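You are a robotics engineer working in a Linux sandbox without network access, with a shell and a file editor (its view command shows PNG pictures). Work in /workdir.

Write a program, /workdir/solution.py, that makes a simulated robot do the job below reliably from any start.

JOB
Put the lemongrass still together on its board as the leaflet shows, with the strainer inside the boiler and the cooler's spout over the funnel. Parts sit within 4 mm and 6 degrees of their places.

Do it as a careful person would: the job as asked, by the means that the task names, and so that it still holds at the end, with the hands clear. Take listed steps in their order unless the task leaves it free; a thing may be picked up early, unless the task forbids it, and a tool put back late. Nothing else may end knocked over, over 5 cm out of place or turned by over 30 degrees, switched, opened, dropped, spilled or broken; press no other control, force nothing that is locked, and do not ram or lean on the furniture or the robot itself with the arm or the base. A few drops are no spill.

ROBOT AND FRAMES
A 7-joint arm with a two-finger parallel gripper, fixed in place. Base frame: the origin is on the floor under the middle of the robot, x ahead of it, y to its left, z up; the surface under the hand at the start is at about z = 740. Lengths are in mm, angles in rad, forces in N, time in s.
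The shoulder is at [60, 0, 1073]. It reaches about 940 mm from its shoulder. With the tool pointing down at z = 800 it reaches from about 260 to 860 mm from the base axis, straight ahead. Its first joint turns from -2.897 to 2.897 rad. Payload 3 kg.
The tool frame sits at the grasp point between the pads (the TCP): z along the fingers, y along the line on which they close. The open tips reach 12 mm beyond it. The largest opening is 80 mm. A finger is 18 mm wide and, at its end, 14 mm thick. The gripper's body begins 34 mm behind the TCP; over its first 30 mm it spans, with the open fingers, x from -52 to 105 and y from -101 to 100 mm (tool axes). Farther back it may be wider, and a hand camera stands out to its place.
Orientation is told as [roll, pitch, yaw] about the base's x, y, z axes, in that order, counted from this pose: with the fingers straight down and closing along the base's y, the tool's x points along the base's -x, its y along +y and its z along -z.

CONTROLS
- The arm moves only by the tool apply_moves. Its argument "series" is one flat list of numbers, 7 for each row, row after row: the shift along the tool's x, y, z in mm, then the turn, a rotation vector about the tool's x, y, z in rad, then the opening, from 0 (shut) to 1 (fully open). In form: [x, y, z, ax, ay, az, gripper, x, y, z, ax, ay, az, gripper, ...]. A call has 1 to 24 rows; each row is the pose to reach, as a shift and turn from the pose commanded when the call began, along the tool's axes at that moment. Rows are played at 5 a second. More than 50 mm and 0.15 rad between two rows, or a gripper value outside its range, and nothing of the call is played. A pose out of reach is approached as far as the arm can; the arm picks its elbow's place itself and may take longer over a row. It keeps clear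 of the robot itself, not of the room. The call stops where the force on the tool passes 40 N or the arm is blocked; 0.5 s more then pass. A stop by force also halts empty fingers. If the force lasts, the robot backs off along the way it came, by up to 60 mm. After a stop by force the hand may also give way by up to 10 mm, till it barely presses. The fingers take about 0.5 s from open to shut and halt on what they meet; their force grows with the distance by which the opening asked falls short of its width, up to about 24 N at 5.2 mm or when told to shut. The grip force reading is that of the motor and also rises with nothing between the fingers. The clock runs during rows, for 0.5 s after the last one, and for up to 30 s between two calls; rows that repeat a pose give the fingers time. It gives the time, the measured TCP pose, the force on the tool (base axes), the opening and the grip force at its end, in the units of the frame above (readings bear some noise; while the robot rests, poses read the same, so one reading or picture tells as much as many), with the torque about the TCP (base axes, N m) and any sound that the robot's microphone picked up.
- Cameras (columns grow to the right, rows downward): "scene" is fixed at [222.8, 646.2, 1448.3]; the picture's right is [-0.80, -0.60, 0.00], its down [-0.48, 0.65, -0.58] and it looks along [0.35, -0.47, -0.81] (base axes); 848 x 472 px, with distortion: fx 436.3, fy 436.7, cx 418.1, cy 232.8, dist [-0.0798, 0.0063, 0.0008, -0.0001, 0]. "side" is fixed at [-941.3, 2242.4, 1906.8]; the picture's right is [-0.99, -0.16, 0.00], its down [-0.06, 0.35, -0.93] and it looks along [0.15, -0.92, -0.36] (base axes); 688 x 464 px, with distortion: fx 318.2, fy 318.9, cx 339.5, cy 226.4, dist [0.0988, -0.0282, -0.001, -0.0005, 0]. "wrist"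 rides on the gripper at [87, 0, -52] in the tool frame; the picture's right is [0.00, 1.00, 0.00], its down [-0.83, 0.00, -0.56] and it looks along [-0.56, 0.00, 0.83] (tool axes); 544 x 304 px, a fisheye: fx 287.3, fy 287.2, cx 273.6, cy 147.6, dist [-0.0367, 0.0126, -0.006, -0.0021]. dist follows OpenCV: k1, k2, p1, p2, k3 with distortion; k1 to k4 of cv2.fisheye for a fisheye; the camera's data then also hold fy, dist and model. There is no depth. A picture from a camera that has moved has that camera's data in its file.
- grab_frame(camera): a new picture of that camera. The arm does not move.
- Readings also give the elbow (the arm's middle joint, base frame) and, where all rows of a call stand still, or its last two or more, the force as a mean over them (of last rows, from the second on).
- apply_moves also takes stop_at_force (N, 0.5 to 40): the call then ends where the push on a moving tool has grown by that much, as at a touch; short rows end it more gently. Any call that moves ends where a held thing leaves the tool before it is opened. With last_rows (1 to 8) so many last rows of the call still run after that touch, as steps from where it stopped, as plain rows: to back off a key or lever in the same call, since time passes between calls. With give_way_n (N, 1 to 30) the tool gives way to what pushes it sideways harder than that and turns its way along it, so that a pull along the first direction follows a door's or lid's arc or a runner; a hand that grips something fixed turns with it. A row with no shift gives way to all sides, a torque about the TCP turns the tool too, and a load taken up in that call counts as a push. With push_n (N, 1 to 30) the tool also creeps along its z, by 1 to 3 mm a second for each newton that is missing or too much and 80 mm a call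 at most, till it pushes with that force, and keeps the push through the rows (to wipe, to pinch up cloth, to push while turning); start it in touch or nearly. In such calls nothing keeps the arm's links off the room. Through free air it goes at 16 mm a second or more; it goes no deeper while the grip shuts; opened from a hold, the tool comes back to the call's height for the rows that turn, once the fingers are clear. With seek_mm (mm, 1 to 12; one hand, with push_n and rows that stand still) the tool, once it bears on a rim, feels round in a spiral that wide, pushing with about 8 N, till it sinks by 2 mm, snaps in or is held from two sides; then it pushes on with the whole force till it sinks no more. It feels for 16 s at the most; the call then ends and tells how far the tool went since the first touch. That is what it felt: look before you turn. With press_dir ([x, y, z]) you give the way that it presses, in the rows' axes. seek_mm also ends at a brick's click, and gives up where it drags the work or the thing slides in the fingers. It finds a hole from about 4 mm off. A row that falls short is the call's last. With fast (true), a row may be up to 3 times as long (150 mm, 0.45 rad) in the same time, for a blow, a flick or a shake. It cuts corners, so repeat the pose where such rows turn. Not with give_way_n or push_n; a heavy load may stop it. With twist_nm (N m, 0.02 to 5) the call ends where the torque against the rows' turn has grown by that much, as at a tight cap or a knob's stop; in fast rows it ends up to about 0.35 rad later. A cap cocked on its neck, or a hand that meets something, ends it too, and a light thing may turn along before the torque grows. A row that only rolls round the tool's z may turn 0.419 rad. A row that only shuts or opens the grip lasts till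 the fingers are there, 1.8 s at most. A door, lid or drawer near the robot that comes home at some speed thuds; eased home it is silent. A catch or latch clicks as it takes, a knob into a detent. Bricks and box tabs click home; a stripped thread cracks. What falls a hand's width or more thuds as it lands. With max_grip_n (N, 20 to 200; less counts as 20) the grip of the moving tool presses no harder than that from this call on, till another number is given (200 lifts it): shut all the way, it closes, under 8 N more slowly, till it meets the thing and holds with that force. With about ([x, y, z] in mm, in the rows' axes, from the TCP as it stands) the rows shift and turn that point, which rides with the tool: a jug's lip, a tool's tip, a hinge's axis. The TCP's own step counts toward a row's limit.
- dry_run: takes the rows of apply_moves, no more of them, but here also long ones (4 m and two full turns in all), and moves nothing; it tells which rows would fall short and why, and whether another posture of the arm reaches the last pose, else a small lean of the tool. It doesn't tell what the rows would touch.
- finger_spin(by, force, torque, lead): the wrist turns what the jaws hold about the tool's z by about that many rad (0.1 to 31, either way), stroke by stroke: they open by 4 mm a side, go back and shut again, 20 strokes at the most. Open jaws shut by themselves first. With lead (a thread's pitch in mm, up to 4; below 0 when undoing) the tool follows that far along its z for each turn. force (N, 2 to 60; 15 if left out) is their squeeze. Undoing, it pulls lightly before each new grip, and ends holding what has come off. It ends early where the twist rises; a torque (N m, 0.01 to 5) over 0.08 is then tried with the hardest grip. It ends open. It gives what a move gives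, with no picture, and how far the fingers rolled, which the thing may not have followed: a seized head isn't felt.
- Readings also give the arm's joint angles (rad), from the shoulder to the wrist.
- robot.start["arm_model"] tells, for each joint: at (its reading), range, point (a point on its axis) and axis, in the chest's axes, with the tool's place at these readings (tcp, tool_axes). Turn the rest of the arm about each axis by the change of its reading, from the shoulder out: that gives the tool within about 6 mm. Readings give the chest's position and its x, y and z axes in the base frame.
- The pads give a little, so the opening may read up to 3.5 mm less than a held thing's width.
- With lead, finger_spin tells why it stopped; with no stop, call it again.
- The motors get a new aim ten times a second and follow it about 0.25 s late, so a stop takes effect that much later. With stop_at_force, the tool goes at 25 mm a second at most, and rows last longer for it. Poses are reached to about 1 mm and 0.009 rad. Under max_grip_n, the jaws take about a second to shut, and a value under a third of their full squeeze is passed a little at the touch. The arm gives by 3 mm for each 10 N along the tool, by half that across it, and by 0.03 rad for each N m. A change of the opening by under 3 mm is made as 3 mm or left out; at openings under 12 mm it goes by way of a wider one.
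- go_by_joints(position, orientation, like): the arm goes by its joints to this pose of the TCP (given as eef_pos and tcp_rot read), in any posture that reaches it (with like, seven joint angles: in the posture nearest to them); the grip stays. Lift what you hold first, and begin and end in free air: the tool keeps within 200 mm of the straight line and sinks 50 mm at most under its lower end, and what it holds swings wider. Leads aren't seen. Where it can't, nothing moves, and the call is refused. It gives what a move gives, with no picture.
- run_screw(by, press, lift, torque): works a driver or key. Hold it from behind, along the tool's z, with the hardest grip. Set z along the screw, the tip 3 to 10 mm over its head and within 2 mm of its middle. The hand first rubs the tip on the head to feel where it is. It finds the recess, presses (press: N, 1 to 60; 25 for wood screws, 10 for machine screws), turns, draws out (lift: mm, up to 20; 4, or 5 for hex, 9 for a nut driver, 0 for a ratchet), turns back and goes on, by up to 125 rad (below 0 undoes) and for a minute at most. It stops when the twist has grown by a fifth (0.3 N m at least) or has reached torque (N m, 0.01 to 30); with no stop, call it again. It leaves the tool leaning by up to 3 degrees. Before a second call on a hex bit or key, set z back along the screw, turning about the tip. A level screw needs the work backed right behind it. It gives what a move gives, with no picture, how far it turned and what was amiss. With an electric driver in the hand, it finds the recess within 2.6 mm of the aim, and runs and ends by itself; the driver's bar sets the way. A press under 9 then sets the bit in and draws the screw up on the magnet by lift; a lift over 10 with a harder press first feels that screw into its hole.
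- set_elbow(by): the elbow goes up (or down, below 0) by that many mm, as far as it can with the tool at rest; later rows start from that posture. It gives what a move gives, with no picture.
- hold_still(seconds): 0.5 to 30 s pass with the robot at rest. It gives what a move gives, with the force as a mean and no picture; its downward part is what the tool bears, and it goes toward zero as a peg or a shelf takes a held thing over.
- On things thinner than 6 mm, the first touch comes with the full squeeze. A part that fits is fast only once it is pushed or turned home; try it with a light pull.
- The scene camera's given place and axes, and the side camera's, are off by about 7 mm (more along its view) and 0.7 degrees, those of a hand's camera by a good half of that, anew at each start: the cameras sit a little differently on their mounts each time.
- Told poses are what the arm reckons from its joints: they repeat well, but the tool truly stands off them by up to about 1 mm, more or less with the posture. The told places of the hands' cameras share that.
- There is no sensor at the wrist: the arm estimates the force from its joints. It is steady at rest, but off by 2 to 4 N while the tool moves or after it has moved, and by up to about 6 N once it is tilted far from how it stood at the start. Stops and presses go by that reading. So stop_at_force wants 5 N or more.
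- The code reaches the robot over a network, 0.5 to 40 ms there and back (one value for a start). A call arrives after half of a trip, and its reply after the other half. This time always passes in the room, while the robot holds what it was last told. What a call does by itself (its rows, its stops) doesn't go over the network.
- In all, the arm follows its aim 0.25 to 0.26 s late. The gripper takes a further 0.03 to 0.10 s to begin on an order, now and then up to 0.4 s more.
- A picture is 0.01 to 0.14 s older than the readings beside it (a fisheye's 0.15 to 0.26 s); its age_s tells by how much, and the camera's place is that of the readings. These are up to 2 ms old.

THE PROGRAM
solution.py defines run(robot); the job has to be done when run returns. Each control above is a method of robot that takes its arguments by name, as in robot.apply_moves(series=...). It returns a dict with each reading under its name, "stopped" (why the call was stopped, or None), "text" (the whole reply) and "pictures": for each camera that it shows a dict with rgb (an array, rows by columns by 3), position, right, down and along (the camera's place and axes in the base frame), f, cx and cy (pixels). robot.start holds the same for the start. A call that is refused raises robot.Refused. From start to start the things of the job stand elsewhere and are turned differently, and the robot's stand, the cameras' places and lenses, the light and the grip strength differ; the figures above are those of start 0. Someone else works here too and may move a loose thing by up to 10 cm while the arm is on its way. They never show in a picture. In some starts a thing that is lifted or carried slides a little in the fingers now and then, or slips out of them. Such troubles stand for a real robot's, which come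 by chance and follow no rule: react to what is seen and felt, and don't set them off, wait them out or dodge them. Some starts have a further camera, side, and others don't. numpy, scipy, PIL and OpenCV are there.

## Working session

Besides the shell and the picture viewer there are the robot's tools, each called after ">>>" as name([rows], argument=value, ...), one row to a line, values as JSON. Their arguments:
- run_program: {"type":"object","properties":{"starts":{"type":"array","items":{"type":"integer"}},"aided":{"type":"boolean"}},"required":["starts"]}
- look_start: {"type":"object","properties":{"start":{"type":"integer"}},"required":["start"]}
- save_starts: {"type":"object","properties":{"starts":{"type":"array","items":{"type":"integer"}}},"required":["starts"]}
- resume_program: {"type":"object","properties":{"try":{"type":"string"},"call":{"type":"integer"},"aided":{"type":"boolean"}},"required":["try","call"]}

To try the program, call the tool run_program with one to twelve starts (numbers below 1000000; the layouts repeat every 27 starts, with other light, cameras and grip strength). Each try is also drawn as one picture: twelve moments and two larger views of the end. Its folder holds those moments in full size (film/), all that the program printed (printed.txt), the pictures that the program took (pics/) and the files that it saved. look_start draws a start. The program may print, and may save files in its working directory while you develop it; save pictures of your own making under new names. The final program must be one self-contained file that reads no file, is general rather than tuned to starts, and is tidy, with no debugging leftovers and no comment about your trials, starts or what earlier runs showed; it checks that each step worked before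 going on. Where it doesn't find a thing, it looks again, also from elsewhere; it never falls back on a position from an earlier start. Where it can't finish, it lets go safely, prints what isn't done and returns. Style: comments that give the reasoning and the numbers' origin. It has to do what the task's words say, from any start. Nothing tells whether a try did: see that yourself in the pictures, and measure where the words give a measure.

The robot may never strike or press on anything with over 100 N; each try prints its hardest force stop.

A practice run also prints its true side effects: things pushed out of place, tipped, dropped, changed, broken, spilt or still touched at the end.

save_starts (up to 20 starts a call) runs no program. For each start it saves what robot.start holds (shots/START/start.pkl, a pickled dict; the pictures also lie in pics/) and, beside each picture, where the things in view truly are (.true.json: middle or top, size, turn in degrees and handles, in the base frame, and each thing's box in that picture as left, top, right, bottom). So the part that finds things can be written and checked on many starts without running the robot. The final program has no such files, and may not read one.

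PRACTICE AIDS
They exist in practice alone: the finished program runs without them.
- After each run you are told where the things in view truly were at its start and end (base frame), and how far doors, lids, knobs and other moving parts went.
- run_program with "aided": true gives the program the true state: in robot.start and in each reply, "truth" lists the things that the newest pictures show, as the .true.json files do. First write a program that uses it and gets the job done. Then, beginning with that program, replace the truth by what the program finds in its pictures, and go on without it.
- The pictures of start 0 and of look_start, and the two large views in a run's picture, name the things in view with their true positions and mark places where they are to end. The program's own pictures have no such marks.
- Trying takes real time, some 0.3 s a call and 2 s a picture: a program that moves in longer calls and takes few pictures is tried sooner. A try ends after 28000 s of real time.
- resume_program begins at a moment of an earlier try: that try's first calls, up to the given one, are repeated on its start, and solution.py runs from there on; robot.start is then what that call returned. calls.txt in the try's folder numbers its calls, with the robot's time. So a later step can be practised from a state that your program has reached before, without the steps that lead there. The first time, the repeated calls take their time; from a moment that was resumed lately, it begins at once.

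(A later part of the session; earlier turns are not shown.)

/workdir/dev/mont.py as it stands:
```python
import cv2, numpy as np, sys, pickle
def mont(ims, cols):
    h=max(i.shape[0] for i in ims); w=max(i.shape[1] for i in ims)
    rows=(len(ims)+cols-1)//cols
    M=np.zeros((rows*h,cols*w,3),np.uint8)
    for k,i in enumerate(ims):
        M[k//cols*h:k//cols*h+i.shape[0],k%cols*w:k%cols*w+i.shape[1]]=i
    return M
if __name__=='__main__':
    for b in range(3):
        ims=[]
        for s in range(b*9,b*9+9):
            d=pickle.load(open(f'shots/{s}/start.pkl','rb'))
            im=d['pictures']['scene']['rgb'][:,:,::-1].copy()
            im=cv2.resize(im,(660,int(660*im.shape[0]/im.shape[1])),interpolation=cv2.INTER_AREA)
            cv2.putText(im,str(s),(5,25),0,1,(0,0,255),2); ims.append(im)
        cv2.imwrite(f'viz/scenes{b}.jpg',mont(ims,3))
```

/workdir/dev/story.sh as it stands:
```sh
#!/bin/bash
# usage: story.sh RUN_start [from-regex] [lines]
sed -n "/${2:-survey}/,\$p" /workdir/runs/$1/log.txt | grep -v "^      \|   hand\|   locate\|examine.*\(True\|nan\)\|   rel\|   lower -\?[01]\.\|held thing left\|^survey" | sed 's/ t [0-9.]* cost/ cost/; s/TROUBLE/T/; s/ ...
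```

View /workdir/runs/034_start67/film.png

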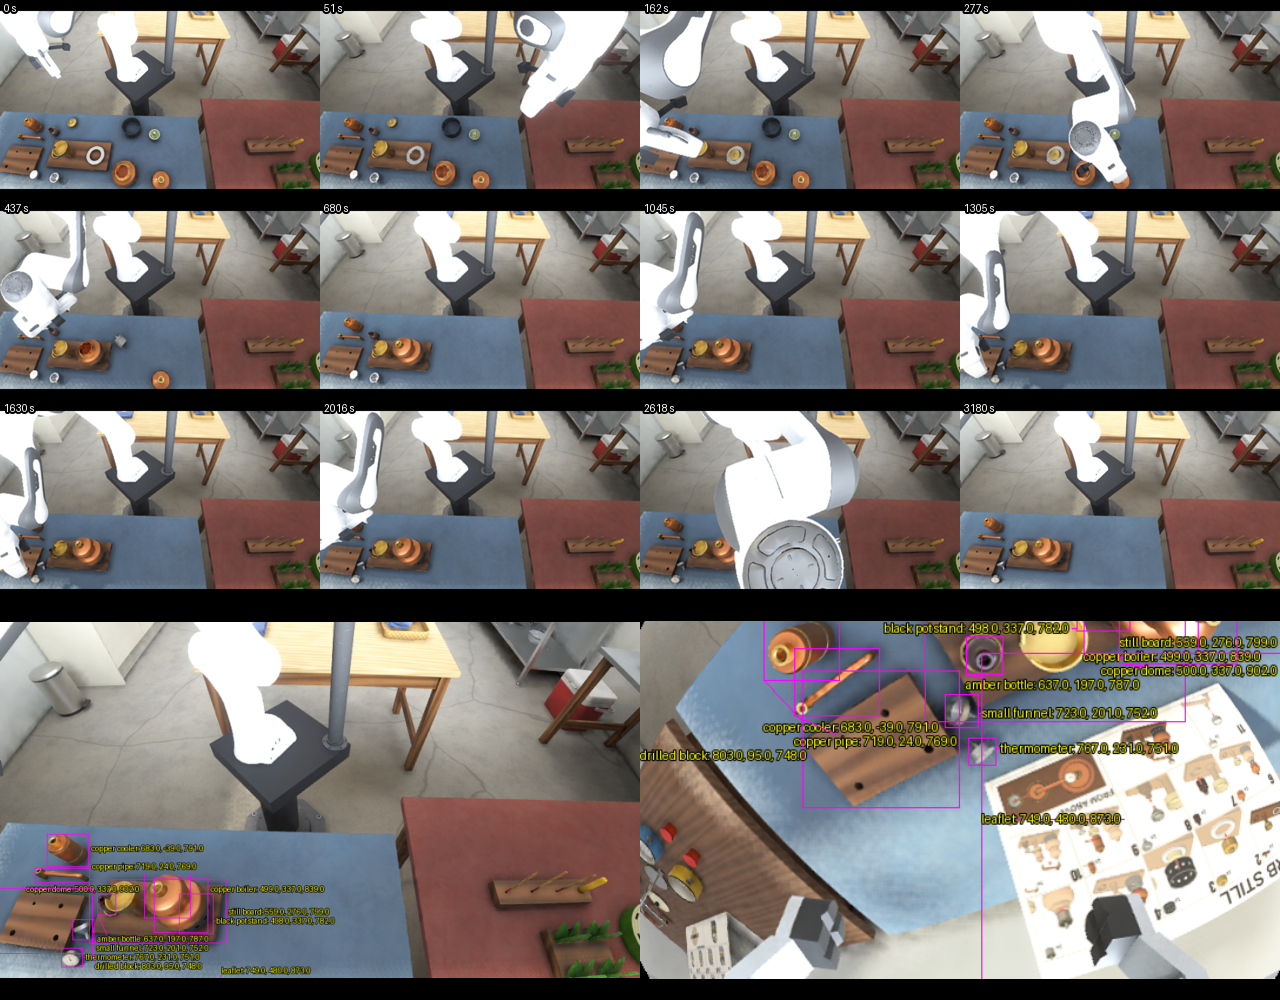

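```bash
cd /workdir && dev/story.sh 034_start82 survey 75 | cut -c1-200; cat dev/lib.py | head -80; cat dev/t_nudge.py
```

```text
funnel call 54 cost 6.3 lean 30 pitch 30 width 40
   lose 61 funnel err (-1.1 -0.3 -0.1) tilt 0/0
T 63 the funnel could not be taken:
   lose 76 board err (-62.5 3.5 0.0) yaw 0.9 tilt 0/0
   seek 87 board 0.73 err (-0.8 0.0 0.0) yaw -0.0 tilt 0/0
   seek 98 funnel 0.76 err (-0.2 0.4 0.0) tilt 0/0
funnel call 98 cost 12.6 lean 30 pitch 30 width 40
   aside
DROP funnel 0.78
   shed funnel
   seek 141 funnel 0.78 err (-0.0 -0.1 0.7) tilt 0/0
funnel call 141 cost 0.7 lean 0 pitch 0 width 40
   aside
lamp call 162 cost 4.6 lean 0 pitch 0 width 50
stand call 182 cost 2.1 lean 0 pitch 0 width 3
boiler call 203 cost 1.6 lean 0 pitch 0 width 55
strainer call 223 cost 2.4 lean 0 pitch 0 width 12
DROP strainer 0.69
   shed strainer
   seek 276 strainer 0.71 err (0.2 -0.2 0.0) tilt 0/0
strainer call 276 cost 2.4 lean 0 pitch 0 width 12
dome call 299 cost 1.5 lean 0 pitch 0 width 24
bottle call 319 cost 3.8 lean 20 pitch 20 width 19
DROP bottle 0.71
   shed bottle
   seek 371 bottle 0.67 mid (705.3 74.4 759.6) true (705.0 74.0 759.0) tilt 90/90
   study 382 bottle 0.58 mid (705.2 74.1 759.7) true (705.0 74.0 759.0) tilt 89/90
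bottle call 382 cost 5.8 lean 9 pitch 80 width 19
funnel call 405 cost 1.1 lean 0 pitch 0 width 40
   study 438 cooler 0.81 err (-0.3 -0.8 0.0) yaw -0.0 tilt 0/0
cooler call 438 cost 0.3 lean 0 pitch 0 width 54
DROP cooler 0.82
   shed cooler
T 633 the cooler is nowhere to be seen
   seek 714 cooler 0.31 err (-63.7 38.5 53.9) yaw 148.6 tilt 77/0
   lose 725 cooler err (-63.7 38.5 53.9) yaw 148.6 tilt 77/0
T 725 the cooler is not where it was
T 896 the cooler is nowhere to be seen
T 1061 the cooler is nowhere to be seen
T 1236 the cooler is nowhere to be seen
T 1420 the cooler is nowhere to be seen
   seek 1566 cooler 0.33 err (139.2 192.6 27.2) yaw -57.4 tilt 103/0
   study 1577 cooler 0.30 err (137.2 194.5 22.5) yaw -79.1 tilt 100/0
   nudge cooler err (137.2 194.5 22.5) yaw -79.1 tilt 100/0
   nudge cooler err (137.2 194.5 22.5) yaw -79.1 tilt 100/0
   lose 1577 cooler err (137.2 194.5 22.5) yaw -79.1 tilt 100/0
T 1577 the cooler cannot be reached
   seek 1667 cooler 0.33 err (138.4 197.2 21.4) yaw -87.8 tilt 99/0
   study 1680 cooler 0.30 err (115.8 280.3 8.5) yaw -104.9 tilt 81/0
   nudge cooler err (115.8 280.3 8.5) yaw -104.9 tilt 81/0
funnel call 1680 cost 1.2 lean 0 pitch 0 width 40
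   lose 1683 thermometer err (-0.0 -0.8 0.5) tilt 0/0
T 1685 the funnel could not be taken:
   seek 1725 thermometer 0.70 err (0.1 -0.8 0.0) tilt 0/0
   lose 1737 cooler err (115.8 280.3 8.5) yaw -104.9 tilt 81/0
T 1737 the cooler is not where it was
   seek 1821 cooler 0.34 err (143.2 199.4 19.0) yaw -91.7 tilt 97/0
   lose 1833 cooler err (143.2 199.4 19.0) yaw -91.7 tilt 97/0
T 1833 the cooler is not where it was
   seek 1917 cooler 0.34 err (142.4 202.3 17.6) yaw -82.4 tilt 96/0
   study 1929 cooler 0.33 err (141.4 196.0 19.3) yaw -72.8 tilt 97/0
   nudge cooler err (141.4 196.0 19.3) yaw -72.8 tilt 97/0
   nudge cooler err (141.4 196.0 19.3) yaw -72.8 tilt 97/0
   lose 1929 cooler err (141.4 196.0 19.3) yaw -72.8 tilt 97/0
T 1929 the cooler cannot be reached
   seek 2020 cooler 0.33 err (142.5 199.6 18.5) yaw -66.3 tilt 97/0
   lose 2031 cooler err (142.5 199.6 18.5) yaw -66.3 tilt 97/0
T 2031 the cooler is not where it was
   seek 2127 cooler 0.35 err (149.3 198.4 8.7) yaw -42.6 tilt 87/0
   study 2137 cooler 0.30 err (154.6 195.8 8.6) yaw -39.6 tilt 84/0
   nudge cooler err (154.6 195.8 8.6) yaw -39.6 tilt 84/0
   nudge cooler err (154.6 195.8 8.6) yaw -39.6 tilt 84/0
   lose 2137 cooler err (154.6 195.8 8.6) yaw -39.6 tilt 84/0
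T 2137 the cooler cannot be reached
   seek 2232 cooler 0.37 err (166.1 206.2 11.1) yaw -40.9 tilt 92/0
import glob, pickle, sys, os
for f in sorted(glob.glob('/workdir/src/*.py')):
    exec(compile(open(f).read(),f,'exec'))
sys.path.insert(0,'/workdir/dev')
from mont import mont
from base import rpy2R
NAMES={'still board':'board','spirit lamp':'lamp','black pot stand':'stand','copper boiler':'boiler','lemongrass strainer':'strainer','copper dome':'dome','amber bottle':'bottle','small funnel':'funnel','copper cooler':'cooler','copper pipe':'pipe','thermometer':'thermometer','drilled block':'block','leaflet':'leaflet'}
def true_pose(t):
    n=NAMES[t['name']]; y=np.radians(t['yaw']); P=upright(*t['centre'][:2],t['foot_top_z'][0],y)
    if n=='cooler': P=P@pose((-24,0,0))
    return P
def load(run):
    S=pickle.load(open(f'/workdir/runs/{run}/shots.pkl','rb')); mount=np.eye(4); out=[]
    for tag,r in S:
        if 'arm' not in r: continue
        v=View(r['pictures']['wrist'],pose(r['arm']['eef_pos'],rpy2R(r['arm']['tcp_rot'])),r['arm'].get('width',80),mount)
        v.tag=NAMES.get(tag,tag); v.truth={NAMES[t['name']]:true_pose(t) for t in r['truth'] if t['name'] in NAMES}; out.append(v)
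    return out,mount
def draw(v,items,sc=4,crop=None,pad=12,size=None):
    px=[v.outline(s,p,o,2.5)[1:] for s,p,o in items]
    allp=np.vstack([p for p,n in px]+[np.zeros((0,2))])
    H,W=v.rgb.shape[:2]
    if crop is None and len(allp): crop=[max(0,int(allp[:,0].min()-pad)),max(0,int(allp[:,1].min()-pad)),min(W,int(allp[:,0].max()+pad)),min(H,int(allp[:,1].max()+pad))]
    if crop is None: crop=[0,0,W,H]
    if size: sc=size/max(crop[2]-crop[0],crop[3]-crop[1])
    im=(v.rgb*(0.6+0.4*v.free[...,None]))[crop[1]:crop[3],crop[0]:crop[2],::-1].astype(np.uint8)
    im=cv2.resize(im,None,fx=sc,fy=sc,interpolation=cv2.INTER_CUBIC)
    for p,n in px:
        if not len(p): continue
        gap,cl=v.edge_near(p,n,1.5)
        for q,g,c in zip(p,gap,cl):
            cv2.circle(im,tuple(np.rint(((q-crop[:2]+0.5)*sc-0.5)*8).astype(int)),8,(0,255,0) if c>0.3 and abs(g)<0.6 else (255,0,255),-1,cv2.LINE_AA,3)
    return np.ascontiguousarray(im[::-1,::-1])
def shots(run):
    S=pickle.load(open(glob.glob(f'/workdir/runs/{run}*/shots.pkl')[0],'rb')); out=[]
    for s in S:
        v=View(s['pic'],s['tool'],s['width'],S[-1]['mount'],S[-1].get('gain',1.0),[(SHAPES[s['held']],s['tool']@s['in_hand'])] if s['held'] else [])
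        v.s=s; v.tag=s['tag']; v.n=s['n']; v.raw={NAMES[t['name']]:t for t in (s['truth'] or []) if t['name'] in NAMES}; v.truth={n:true_pose(t) for n,t in v.raw.items()}; out.append(v)
    return out
def show(V,cols=4,w=480,fn='a',overlay=False):
    ims=[]
    for v in V:
        if overlay:
            at=dict(v.s['at']); th=[(SHAPES[n],p) for n,p in at.items()]
            im=draw(v,[(s,p,th) for s,p in th+v.load],sc=w/544,crop=[0,0,544,304])
        else: im=np.ascontiguousarray(cv2.resize(v.rgb[::-1,::-1,::-1].astype(np.uint8),(w,int(w*304/544)),interpolation=cv2.INTER_AREA if w<544 else cv2.INTER_CUBIC))
        cv2.putText(im,f'{v.n} {v.tag}',(4,16),0,0.55,(0,0,255),2); ims.append(im)
    cv2.imwrite(f'/workdir/viz/{fn}.jpg',mont(ims,cols))
def surveys(fn='/workdir/dev/surveys.pkl'):
    for name,pics,T in pickle.load(open(fn,'rb')):
        m=np.eye(4); yield name,[View(p,p['tool'],80,m) for p in pics],T,m
class Fake:
    def __init__(s,v): s.start={'eef_pos':v.tool[:3,3],'tcp_rot':tool_angles(v.tool),'width':80,'joint angles':np.zeros(7),'contact_force':np.zeros(3),'stopped':None}
def job_at(v):
    j=Job(Fake(v)); s=v.s; j.at=dict(s['at']); j.done=set(s.get('done',())); j.table,j.half,j.blue,j.mount=s['table'],s['half'],s['blue'],s['mount']
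    if 'done' not in s:
        for n in PARTS:
            if n in j.at and j.seated(n): j.done.add(n)
    return j
def job_of(st):
    class V: pass
    v=V(); v.s=dict(pickle.load(open('/workdir/dev/lay.pkl','rb'))[st],done=set()); v.tool=outward(0.5,500,1100); return job_at(v)
LYING={'funnel':[61,61,180],'thermometer':[52,52,90,180],'pipe':[90],'bottle':[90],'strainer':[83],'cooler':[90],'dome':[80,127],'boiler':[120],'lamp':[90]}
def tumble(j,n,rng):
    a=j.at[n]; seat=j.finished_still()[n]
    for _ in range(100):
        xy=a[:2,3]+unit((seat-a)[:2,3])*rng.uniform(0,1)**2*150+rng.normal(0,25,2); t=np.radians(rng.choice(LYING[n]))
        R=about(2,rng.uniform(0,7))@about(1,t)@about(2,rng.choice([1,-1])*np.pi/2*(not is_round(n)))
        p=resting(n,pose(np.append(xy,0),R)@pose(-SHAPES[n].middle),TABLE)
        sk=np.insert(SHAPES[n].skin,3,0,axis=1)
        if riding_gaps(p[None],sk,j.things(n))[0]>0.5 and j.inland(np.append(xy,0))>15: return p
from lib import *
import time
H=pickle.load(open('hard0.pkl','rb'))+pickle.load(open('hard1.pkl','rb'))
for i,(st,n,at,done,ok) in enumerate(H):
    if ok!='NO' or i%2!=int(sys.argv[1]): continue
    j=job_of(st); j.at=at; j.done=done; out=[]; t=time.time()
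    for k in range(4):
        p=at[n]; mid=carry(p,filling(n).mean(0)); th=j.obstacles(n)
        S=[s for w in SPINS[:,:3,0] if (s:=j.stroke(n,mid,TABLE,w,th))]
        if not S: out.append('none'); break
        c,a,b=min(S,key=lambda s:s[0]); d=(b-a)[:3,3]; d=d-10*unit(d); at[n]=shifted(p,d); out.append('%d:%.1f/%d'%(len(S),c,np.linalg.norm(d)))
        if j.plan(n,j.as_it_lies(n),4.0) is not NO_GRIP: out.append('OK'); break
    print(i,st,n[:5],*out,'%.0fs'%(time.time()-t),flush=True)
```

```bash
cd /workdir && cat src/45_find.py src/30_parts.py
```

```text
# ----------------------------------------------------------------------------
# Finding things: patches that are not background propose places, edges confirm them.
# ----------------------------------------------------------------------------

# Middle and spread of the backgrounds' tints, counted from the table's, which takes out the light's colour.
BLUE = (0.0, 0.0, -0.05), (0.06, 0.03, 0.3)
WOOD = (-0.86, -0.03, -0.14), (0.16, 0.025, 0.16)
WOODEN = ("board", "block")
CELL = 5.0
HALF_TURNS = pose(axes=about(2, np.array([0, np.pi])))
# Shares of an outline that lie on edges.  A thing in its place gives 0.45 to 0.85, another thing
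# about 0.25, and the bare table under 0.1.
GONE, SEEN, SURE = 0.14, 0.3, 0.42
BETTER = 0.1  # by this much a new pose has to fit better than the known one to be believed


def table_tints(views):
    """The table is the bluest large surface in view."""
    tints = np.vstack([view.tints()[view.free > 0][::7] for view in views])
    return np.median(tints[tints[:, 0] > np.percentile(tints[:, 0], 92) - 0.12], axis=0)


def likeness(tints, surface):
    """Per pixel, 1 within two spreads of a surface's tints, fading to 0 at three."""
    middle, spread = np.float32(surface)
    return np.clip(3 - np.linalg.norm((tints - middle) / spread, axis=-1), 0, 1).astype(np.float16)


def covered(view, at):
    """1 where the picture shows one of these things."""
    mask = np.zeros(view.free.shape, np.uint8)
    for name, place in at.items():
        cv2.fillConvexPoly(mask, cv2.convexHull(view.project(carry(place, SHAPES[name].skin)).astype(np.int32)), 1)
    return cv2.dilate(mask, np.ones((5, 5), np.uint8)).astype(np.float32)


@functools.cache
def filling(name):
    """Points spread through a thing."""
    shape = SHAPES[name]
    points = np.random.default_rng(0).uniform(shape.skin.min(0), shape.skin.max(0), (60000, 3))
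    return points[shape.distance(points) < 0]


def overlap(name, place, at):
    """The share of a thing that a pose would put well inside other things."""
    points = carry(place, filling(name)[:200])
    return sum(np.mean(SHAPES[other].distance(carry(inverse(at[other]), points)) < -2) for other in at)


def near(name, place, spots, distance):
    return any(np.linalg.norm(carry(place, SHAPES[name].middle) - spot) < distance for spot in spots)


def resting(name, places, level):
    """Poses raised or lowered until the thing touches a level."""
    lowest = (places[..., 2, :3] @ SHAPES[name].skin.T).min(-1) + places[..., 2, 3]
    return shifted(places, np.multiply.outer(level - lowest, UP))


def stances(name, tumbled):
    """For each way in which a thing may rest on the table or on wood, its poses as it is turned round."""
    if not tumbled:
        return [pose(axes=about(2, np.radians(np.arange(0, 360, 360 if is_round(name) else 6))))]
    # The cooler may lie on any side, the pipe on two; the pipe is thin, so it is turned in finer steps.
    tilts = np.radians(np.arange(15, 181, 15) if is_round(name) else [75, 90, 105])
    rolls = np.radians({"cooler": np.arange(0, 360, 45), "pipe": [90, 270]}.get(name, [0]))
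    turns = about(2, np.radians(np.arange(0, 360, 6 if name == "pipe" else 15)))
    found = stances(name, False)
    for tilt, roll in itertools.product(tilts, rolls):
        axes = turns @ about(1, tilt) @ about(2, roll)
        found.append(resting(name, pose(-axes @ SHAPES[name].middle, axes), 0.0))
    return found + [shifted(turned, 18 * UP) for turned in found]


def relief(name, stance, layers, half):
    """Cells (x, y, layer) of a thing's upper surface, and cells as high in a band round it."""
    cells = np.rint(carry(stance, filling(name)) / CELL - [0, 0, 0.5]).astype(int) + [half, half, 0]
    top = np.full((2 * half + 1, 2 * half + 1), -1, np.float32)
    np.maximum.at(top, tuple(cells[:, :2].T), cells[:, 2].clip(0))
    band = np.where(cv2.dilate(top, np.ones((3, 3))) < 0, cv2.dilate(top, np.ones((7, 7))), -1)
    for heights in (top, band):
        places = np.argwhere((heights >= 0) & (heights < layers))
        places = np.random.default_rng(0).permutation(places)[:100]
        yield np.column_stack([places, heights[tuple(places.T)].astype(int)])


class Space:
    """Cells of the room over a rectangle of the table, and where they fall in some views."""

    def __init__(self, views, blue, frame, half, height):
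        self.frame, self.views = frame, views
        lines = [np.arange(0, height + 1, CELL)] + [np.arange(-h, h + 1, CELL) for h in half]
        self.cells = carry(frame, np.stack(np.meshgrid(*lines, indexing="ij"), -1)[..., [1, 2, 0]])
        self.seen = []  # kept in short numbers, since there are a million cells
        for view in views:
            pixels = np.vstack([view.project(layer.reshape(-1, 3)).astype(np.float16) for layer in self.cells])
            inside, tints = np.flatnonzero(sample(view.free, pixels) > 0.99).astype(np.int32), view.tints() - blue
            self.seen.append((inside, pixels[inside], likeness(tints, BLUE), likeness(tints, WOOD)))

    def bare(self, at):
        """For each cell, the share of the views in which it shows the table or the known things' wood."""
        sums = np.zeros((self.cells[..., 0].size, 2), np.float32)
        for view, (inside, pixels, table, wood) in zip(self.views, self.seen):
            counts = 1 - covered(view, {name: at[name] for name in at if name not in WOODEN})
            bare = np.maximum(table, wood * covered(view, {name: at[name] for name in at if name in WOODEN}))
            sums[inside] += sample(np.dstack([bare * counts, counts]), pixels)
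        return ((sums[:, 0] + 0.3) / (sums[:, 1] + 0.5)).reshape(self.cells.shape[:3])

    def propose(self, name, tumbled, at):
        """Scores and poses, the best first: where a thing's top hides the background and its surroundings don't."""
        half = int(np.linalg.norm(SHAPES[name].skin, axis=1).max() / CELL) + 12
        filled = 1 - np.pad(self.bare(at), ((0, 0), (half, half), (half, half)), mode="edge")
        rows, columns = self.cells.shape[1:3]
        found, middles = [], [carry(at[other], SHAPES[other].middle) for other in at if other in PARTS]
        for turns in stances(name, tumbled):
            score = np.zeros((len(turns), rows, columns), np.float32)
            for k, stance in enumerate(turns):
                for cells, weight in zip(relief(name, stance, len(filled), half), (1.0, -0.8)):
                    score[k] += weight / len(cells) * sum(filled[z, x:x + rows, y:y + columns] for x, y, z in cells)
            peaks = (score == ndimage.maximum_filter(score, 5, mode=("wrap", "nearest", "nearest"))) & (score > 0.1)
            found += [(score[k, x, y], (0, x, y), turns[k]) for k, x, y in np.argwhere(peaks)]
        for score, cell, stance in sorted(found, key=lambda entry: -entry[0]):
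            place = pose(self.cells[cell], self.frame[:3, :3]) @ stance
            if overlap(name, place, at) < 0.25 and not near(name, place, middles, 25):  # nor in another's hollow
                yield score, place


def find_table(views, blue):
    """The table top's frame (x along it, y away from the robot) and half its length and depth."""
    space = Space(views, blue, upright(400, 0, TABLE), (1000, 1300), 0)
    labels, _ = ndimage.label(ndimage.binary_opening(space.bare({})[0] > 0.62, iterations=2))
    top = space.cells[0, labels == np.bincount(labels[labels > 0]).argmax(), :2]
    middle, size, angle = cv2.minAreaRect(top.astype(np.float32))
    yaw = np.radians(angle) + np.pi / 2 * (size[1] > size[0])
    yaw += np.pi * (np.dot(middle, [-np.sin(yaw), np.cos(yaw)]) < 0)
    return upright(*middle, TABLE, yaw), np.array([max(size), min(size)]) / 2


def clearest(views, name, place, others, least=0.0):
    """Up to four views that show most of a thing's outline, and at least that share of the thing."""
    points = carry(place, SHAPES[name].skin[::10])
    shares = [np.mean(sample(view.free, view.project(points)) > 0.99) for view in views]
    sizes = [share / np.linalg.norm(points.mean(0) - view.camera[:3, 3]) for share, view in zip(shares, views)]
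    views = [views[k] for k in np.argsort(sizes)[-7:] if shares[k] > least]
    counts = [len(view.outline(SHAPES[name], place, others, pitch=6.0)[0]) for view in views]
    best = np.argsort(counts)[-4:]
    return [views[k] for k in best] if sum(counts[k] for k in best) > 12 + 6 * len(best) else []  # not mere slivers


def confirm(name, guess, views, at, tumbled):
    """Fit a rough pose to the edges; returns the score and the pose."""
    shape, others = SHAPES[name], [(SHAPES[other], at[other]) for other in at]
    views = clearest(views, name, guess, others)
    if not views:
        return 0.0, guess
    span = 24 if name == "leaflet" else 12
    place, _ = slide(shape, guess, views, span, span / 8, others)
    tipping = 0.15 * tumbled
    freedom = [4, 4, 4 * (name in PARTS), tipping, tipping, 0.15 * (tumbled or not is_round(name))]
    place, score = fit(shape, place, views, freedom, others, reaches=(6, 4, 3, 2, 1.5))
    return score * (overlap(name, place, at) < 0.15 and carry(place, shape.skin)[:, 2].min() > TABLE - 5), place


def settled(name, place, at):
    """A fitted pose without the small errors that the table and a flat foot rule out."""
    if name == "stand" and lean(place) > 2:  # a ring fits as well upside down, and is too squat to land so
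        place = place @ pose(2 * SHAPES[name].middle, about(0, np.pi))
    if lean(place) < 0.06:
        place = upright(*place[:3, 3], heading(place))
    down = resting(name, place, TABLE)
    if name not in PARTS or place[2, 3] - down[2, 3] > 10:
        return place
    if "block" in at and overlap(name, down, {"block": at["block"]}) and lean(place) == 0:
        return shifted(down, UP * HOLE_FLOOR)
    on_wood = overlap(name, down, {wood: at[wood] for wood in WOODEN if wood in at})
    return place if on_wood or place[2, 3] - down[2, 3] > 6 else down


def askew(name, place):
    """A pose and others that are tipped from it by twice as much as a fit can make up for."""
    steps = (0, -0.15, 0.15)
    turns = itertools.product(steps, steps, [0] if is_round(name) else steps)
    if name not in PARTS:  # these stand flat, and are so long that a small turn carries their ends far
        turns = [(0, 0, 0.05 * k) for k in range(-2, 3)]
    return [nudged(place, np.array([0, 0, 0, *spin]), carry(place, SHAPES[name].middle)) for spin in turns]


def lookalikes(name, place):
    """Other poses of a part that share much of a pose's outline: end over end about its widest band."""
    points = filling(name)
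    waist = np.average(points[:, 2], weights=(points[:, :2] ** 2).sum(1))
    flipped = place @ pose((0, 0, 2 * waist), about(0, np.pi))
    return [flipped, place @ HALF_TURNS[1], flipped @ HALF_TURNS[1]] if name == "pipe" else [flipped]


def in_holes(name, at):
    """The poses in which a part could stand in the drilled block, whose outline is the same turned round."""
    if name not in HOLES or "block" not in at:
        return []
    ways = HALF_TURNS[:1 if is_round(name) else 2]
    return [at["block"] @ block @ pose((*HOLES[name], HOLE_FLOOR)) @ way for block in HALF_TURNS for way in ways]


def in_place(name, place, views, at, least=0.0):
    """The score and pose of a fit that may hardly move; NaN if too little of the thing is in view."""
    others = [(SHAPES[other], at[other]) for other in at]
    views = clearest(views, name, place, others, least)
    return fit(SHAPES[name], place, views, [1, 1, 0, 0, 0, 0], others, reaches=(3, 2, 1.5))[::-1] if views else (np.nan, place)


def find(name, space, at, tumbled=False, guesses=(), barred=()):
    """The score and pose of a thing's best fit among some guesses and the places that a space proposes.

    barred: spots that have been looked at closely before.
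    """
    def merit(entry):
        return entry[1] * (1 + entry[0])

    proposed = (entry for entry in space.propose(name, tumbled, at) if not near(name, entry[1], barred, 40))
    fits = [(likely, *confirm(name, guess, space.views, at, tumbled))
            for likely, guess in [*((0.7, guess) for guess in guesses), *itertools.islice(proposed, 40 if tumbled else 8)]]
    # Copper and brass hardly stand out against the block's wood, so its holes are tried as they are.
    fits += [(0.7, *found) for place in in_holes(name, at) if (found := in_place(name, place, space.views, at))[0] > SURE]
    if tumbled:  # with all six ways free, one fit seldom goes the whole way
        fits += [(likely, *confirm(name, guess, space.views, at, True)) for likely, _, place in sorted(fits, key=merit)[-3:]
                 for guess in (place, *lookalikes(name, place))]
    elif name not in PARTS:
        fits += [(likely, *confirm(name, guess, space.views, at, False)) for likely, _, place in sorted(fits, key=merit)[-1:]
                 for guess in askew(name, place)]
    return max(fits, key=merit, default=(0, 0.0, None))[1:]

# ----------------------------------------------------------------------------
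# The kit.  Outlines are (radius, height), measured on the parts from pictures.
# ----------------------------------------------------------------------------

HEARTH, PILLAR, COASTER = -85.0, 40.0, 112.0  # along the board: steel ring, cooler's cup, brass ring
LEG, SOCKET = 62.5, -40.7                     # along the pipe: its legs, the thermometer's socket
HOLE_FLOOR = 4.0                              # the drilled block's holes end this far above the table
HOLES = {"pipe": (0, 40), "thermometer": (40, -35), "funnel": (-40, -35)}  # where on the block they are
SHEET = pose((0, -29, 133), about(0, np.radians(63)))  # the leaflet leans back on a prop

SHAPES = {
    "board": Shape(
        Slab((300, 130, 18), pose((0, 0, 9))),
        Turned([(27, 18), (43.5, 18), (42.4, 24), (27, 24)], HEARTH),
        Turned([(0, 18), (22, 18), (14, 28), (14, 95), (32.4, 95), (32.5, 117.6), (29.4, 117.6), (28.2, 116.2),
                (28.2, 99.5), (0, 99.5)], PILLAR),
        Turned([(21.5, 18), (25, 18), (25, 23), (21.5, 23)], COASTER)),
    "lamp": Shape(Turned([(0, 0), (24.7, 0), (24.8, 20.3), (19, 23.6), (9, 23.6), (9, 28.5), (3, 28.5), (3, 35), (0, 35)])),
    "stand": Shape(Turned([(45, 0), (48, 0), (48, 48), (45, 48)])),
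    "boiler": Shape(Turned([(0, 0), (40.8, 0), (52.3, 11.5), (56, 27.8), (51.3, 43.3), (45, 50), (30, 57.6), (34, 57.6),
                            (34, 61.6), (27.6, 61.6), (27.5, 80), (24.5, 80), (24.5, 3), (0, 3)])),
    "strainer": Shape(Turned([(0, 0), (20, 0), (22.5, 3), (22.5, 39.5), (27, 39.5), (27, 42), (6, 42), (6, 62),
                              (0, 62)])),
    "dome": Shape(Turned([(0, 0), (33, 0), (32.6, 19), (38.5, 26.8), (41.2, 38), (37.4, 48.5), (26.4, 56.5), (12, 62.8),
                          (12, 82), (8.5, 82), (6.7, 80), (6.7, 66), (0, 66)])),
    "bottle": Shape(Turned([(0, 0), (19.5, 0), (19.5, 32.7), (17, 37.6), (14, 39.7), (9.3, 40.7), (9.5, 58), (6.4, 58),
                            (5.5, 56.5), (5.5, 30), (0, 30)])),
    "funnel": Shape(Turned([(0, 0), (3.6, 0), (3.6, 13), (20, 28), (20, 37), (16.8, 37), (16.8, 28), (6.5, 18),
                            (0, 18)])),
    "cooler": Shape(Turned([(0, 0), (26.8, 0), (26.8, 84), (24, 88.5), (12, 88.5), (12, 103), (8.5, 103), (6.8, 101),
                            (6.8, 88), (0, 88)]),
                    Tube([(26, 13), (68, 11), (72, 5)], 2.5)),
    "pipe": Shape(Tube([(-LEG, 0), (-LEG, 31.4), (-60, 37.4), (-54, 40), (54, 34.5), (60, 32), (LEG, 26), (LEG, 0)], 5.7),
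                  Turned([(0, 34.5), (8, 34.5), (8, 58.4), (4.8, 58.4), (3.8, 57), (3.8, 44), (0, 44)], SOCKET)),
    "thermometer": Shape(Turned([(0, 0), (2.6, 0), (2.6, 20), (18, 20), (18, 32), (0, 32)])),
    "block": Shape(Slab((190, 130, 17), pose((0, 0, 8.5)))),
    "leaflet": Shape(Slab((420, 297, 2), SHEET), Backing((410, 290, 180), SHEET @ pose((0, 0, -92)))),
}


# Where the fingers may take a part: a short round band's frame, its width, what it costs extra,
# and whether the part is then held exactly enough to be put in.
Hold = collections.namedtuple("Hold", "frame width worse exact")


def hold(height, width, worse=0.0, x=0.0, y=0.0, tilt=0.0, exact=True):
    return Hold(pose((x, y, height), about(1, tilt)), width, worse, exact)


# on: what the part rests on.  seat: where its foot is in that thing's frame.
# rim: how far above its seat it stands if it (or the cooler's spout) lands on the seat's edge.
# rise: how far above its seat it is clear of all that it enters, with some 12 mm to spare.
# round: whether any turn about its axis is as good.
Part = collections.namedtuple("Part", "on seat rim rise round holds")
PARTS = {  # in the leaflet's order
    "lamp": Part("board", (HEARTH, 0, 18), 6, 20, True, [hold(15, 49.5)]),
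    "stand": Part("board", (HEARTH, 0, 18), 6, 48, True, [hold(40, 3, y=46.5), hold(40, 3, y=-46.5)]),
    "boiler": Part("stand", (0, 0, 41), 7, 22, True, [hold(72, 55)]),
    "strainer": Part("boiler", (0, 0, 40), 40, 53, True, [hold(53, 12), hold(25, 45, 2)]),
    "dome": Part("boiler", (0, 0, 62), 18, 53, True, [hold(73.5, 24), hold(10, 65.5, 2)]),
    "bottle": Part("board", (COASTER, 0, 18), 5, 20, True, [hold(52, 19), hold(26, 39, 2)]),
    "funnel": Part("bottle", (0, 0, 43), 15, 28, True, [hold(33, 40), hold(6, 7.2, 2)]),
    "cooler": Part("board", (PILLAR, 0, 100), 6, 30, False, [hold(74, 53.6), hold(96.5, 24, 2), hold(50, 53.6, 2)]),
    # The pads line the pipe's tube up; held by its socket, each degree would put the far leg 1.8 mm off.
    "pipe": Part("dome", (LEG, 0, 68), 14, 27, False,
                 [hold(37.2, 11.4, tilt=np.pi / 2), hold(56.5, 16, 2, x=SOCKET, exact=False)]),
    "thermometer": Part("pipe", (SOCKET, 0, 46), 12, 25, True, [hold(26, 36), hold(9, 5.2, 2)]),
}
# The part that has to come off before this one can go in or out.
UNDER = {"lamp": "stand", "stand": "boiler", "boiler": "strainer", "strainer": "dome", "dome": "pipe",
         "bottle": "funnel", "funnel": "cooler", "cooler": "pipe", "pipe": "thermometer"}


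def is_round(name):
    return name in PARTS and PARTS[name].round


def supports(name):
    return ("dome", "cooler") if name == "pipe" else (PARTS[name].on,)


def seat_of(name, at):
    """Where a part belongs, given where the things under it are."""
    part = PARTS[name]
    if name == "pipe":  # its legs share out whatever the two necks are off
        dome, cooler = carry(at["dome"], (0, 0, part.seat[2])), carry(at["cooler"], (0, 0, 89))
        return upright(*(dome + cooler) / 2, np.arctan2(*(cooler - dome)[1::-1]))
    return upright(*carry(at[part.on], part.seat), heading(at["board"]))


def misfit(name, place, goal):
    """Distance and angle between two poses of a part, leaving aside a round part's spin."""
    distance, angle = apart(place, goal)
    return distance, lean(inverse(goal) @ place) if is_round(name) else angle
```

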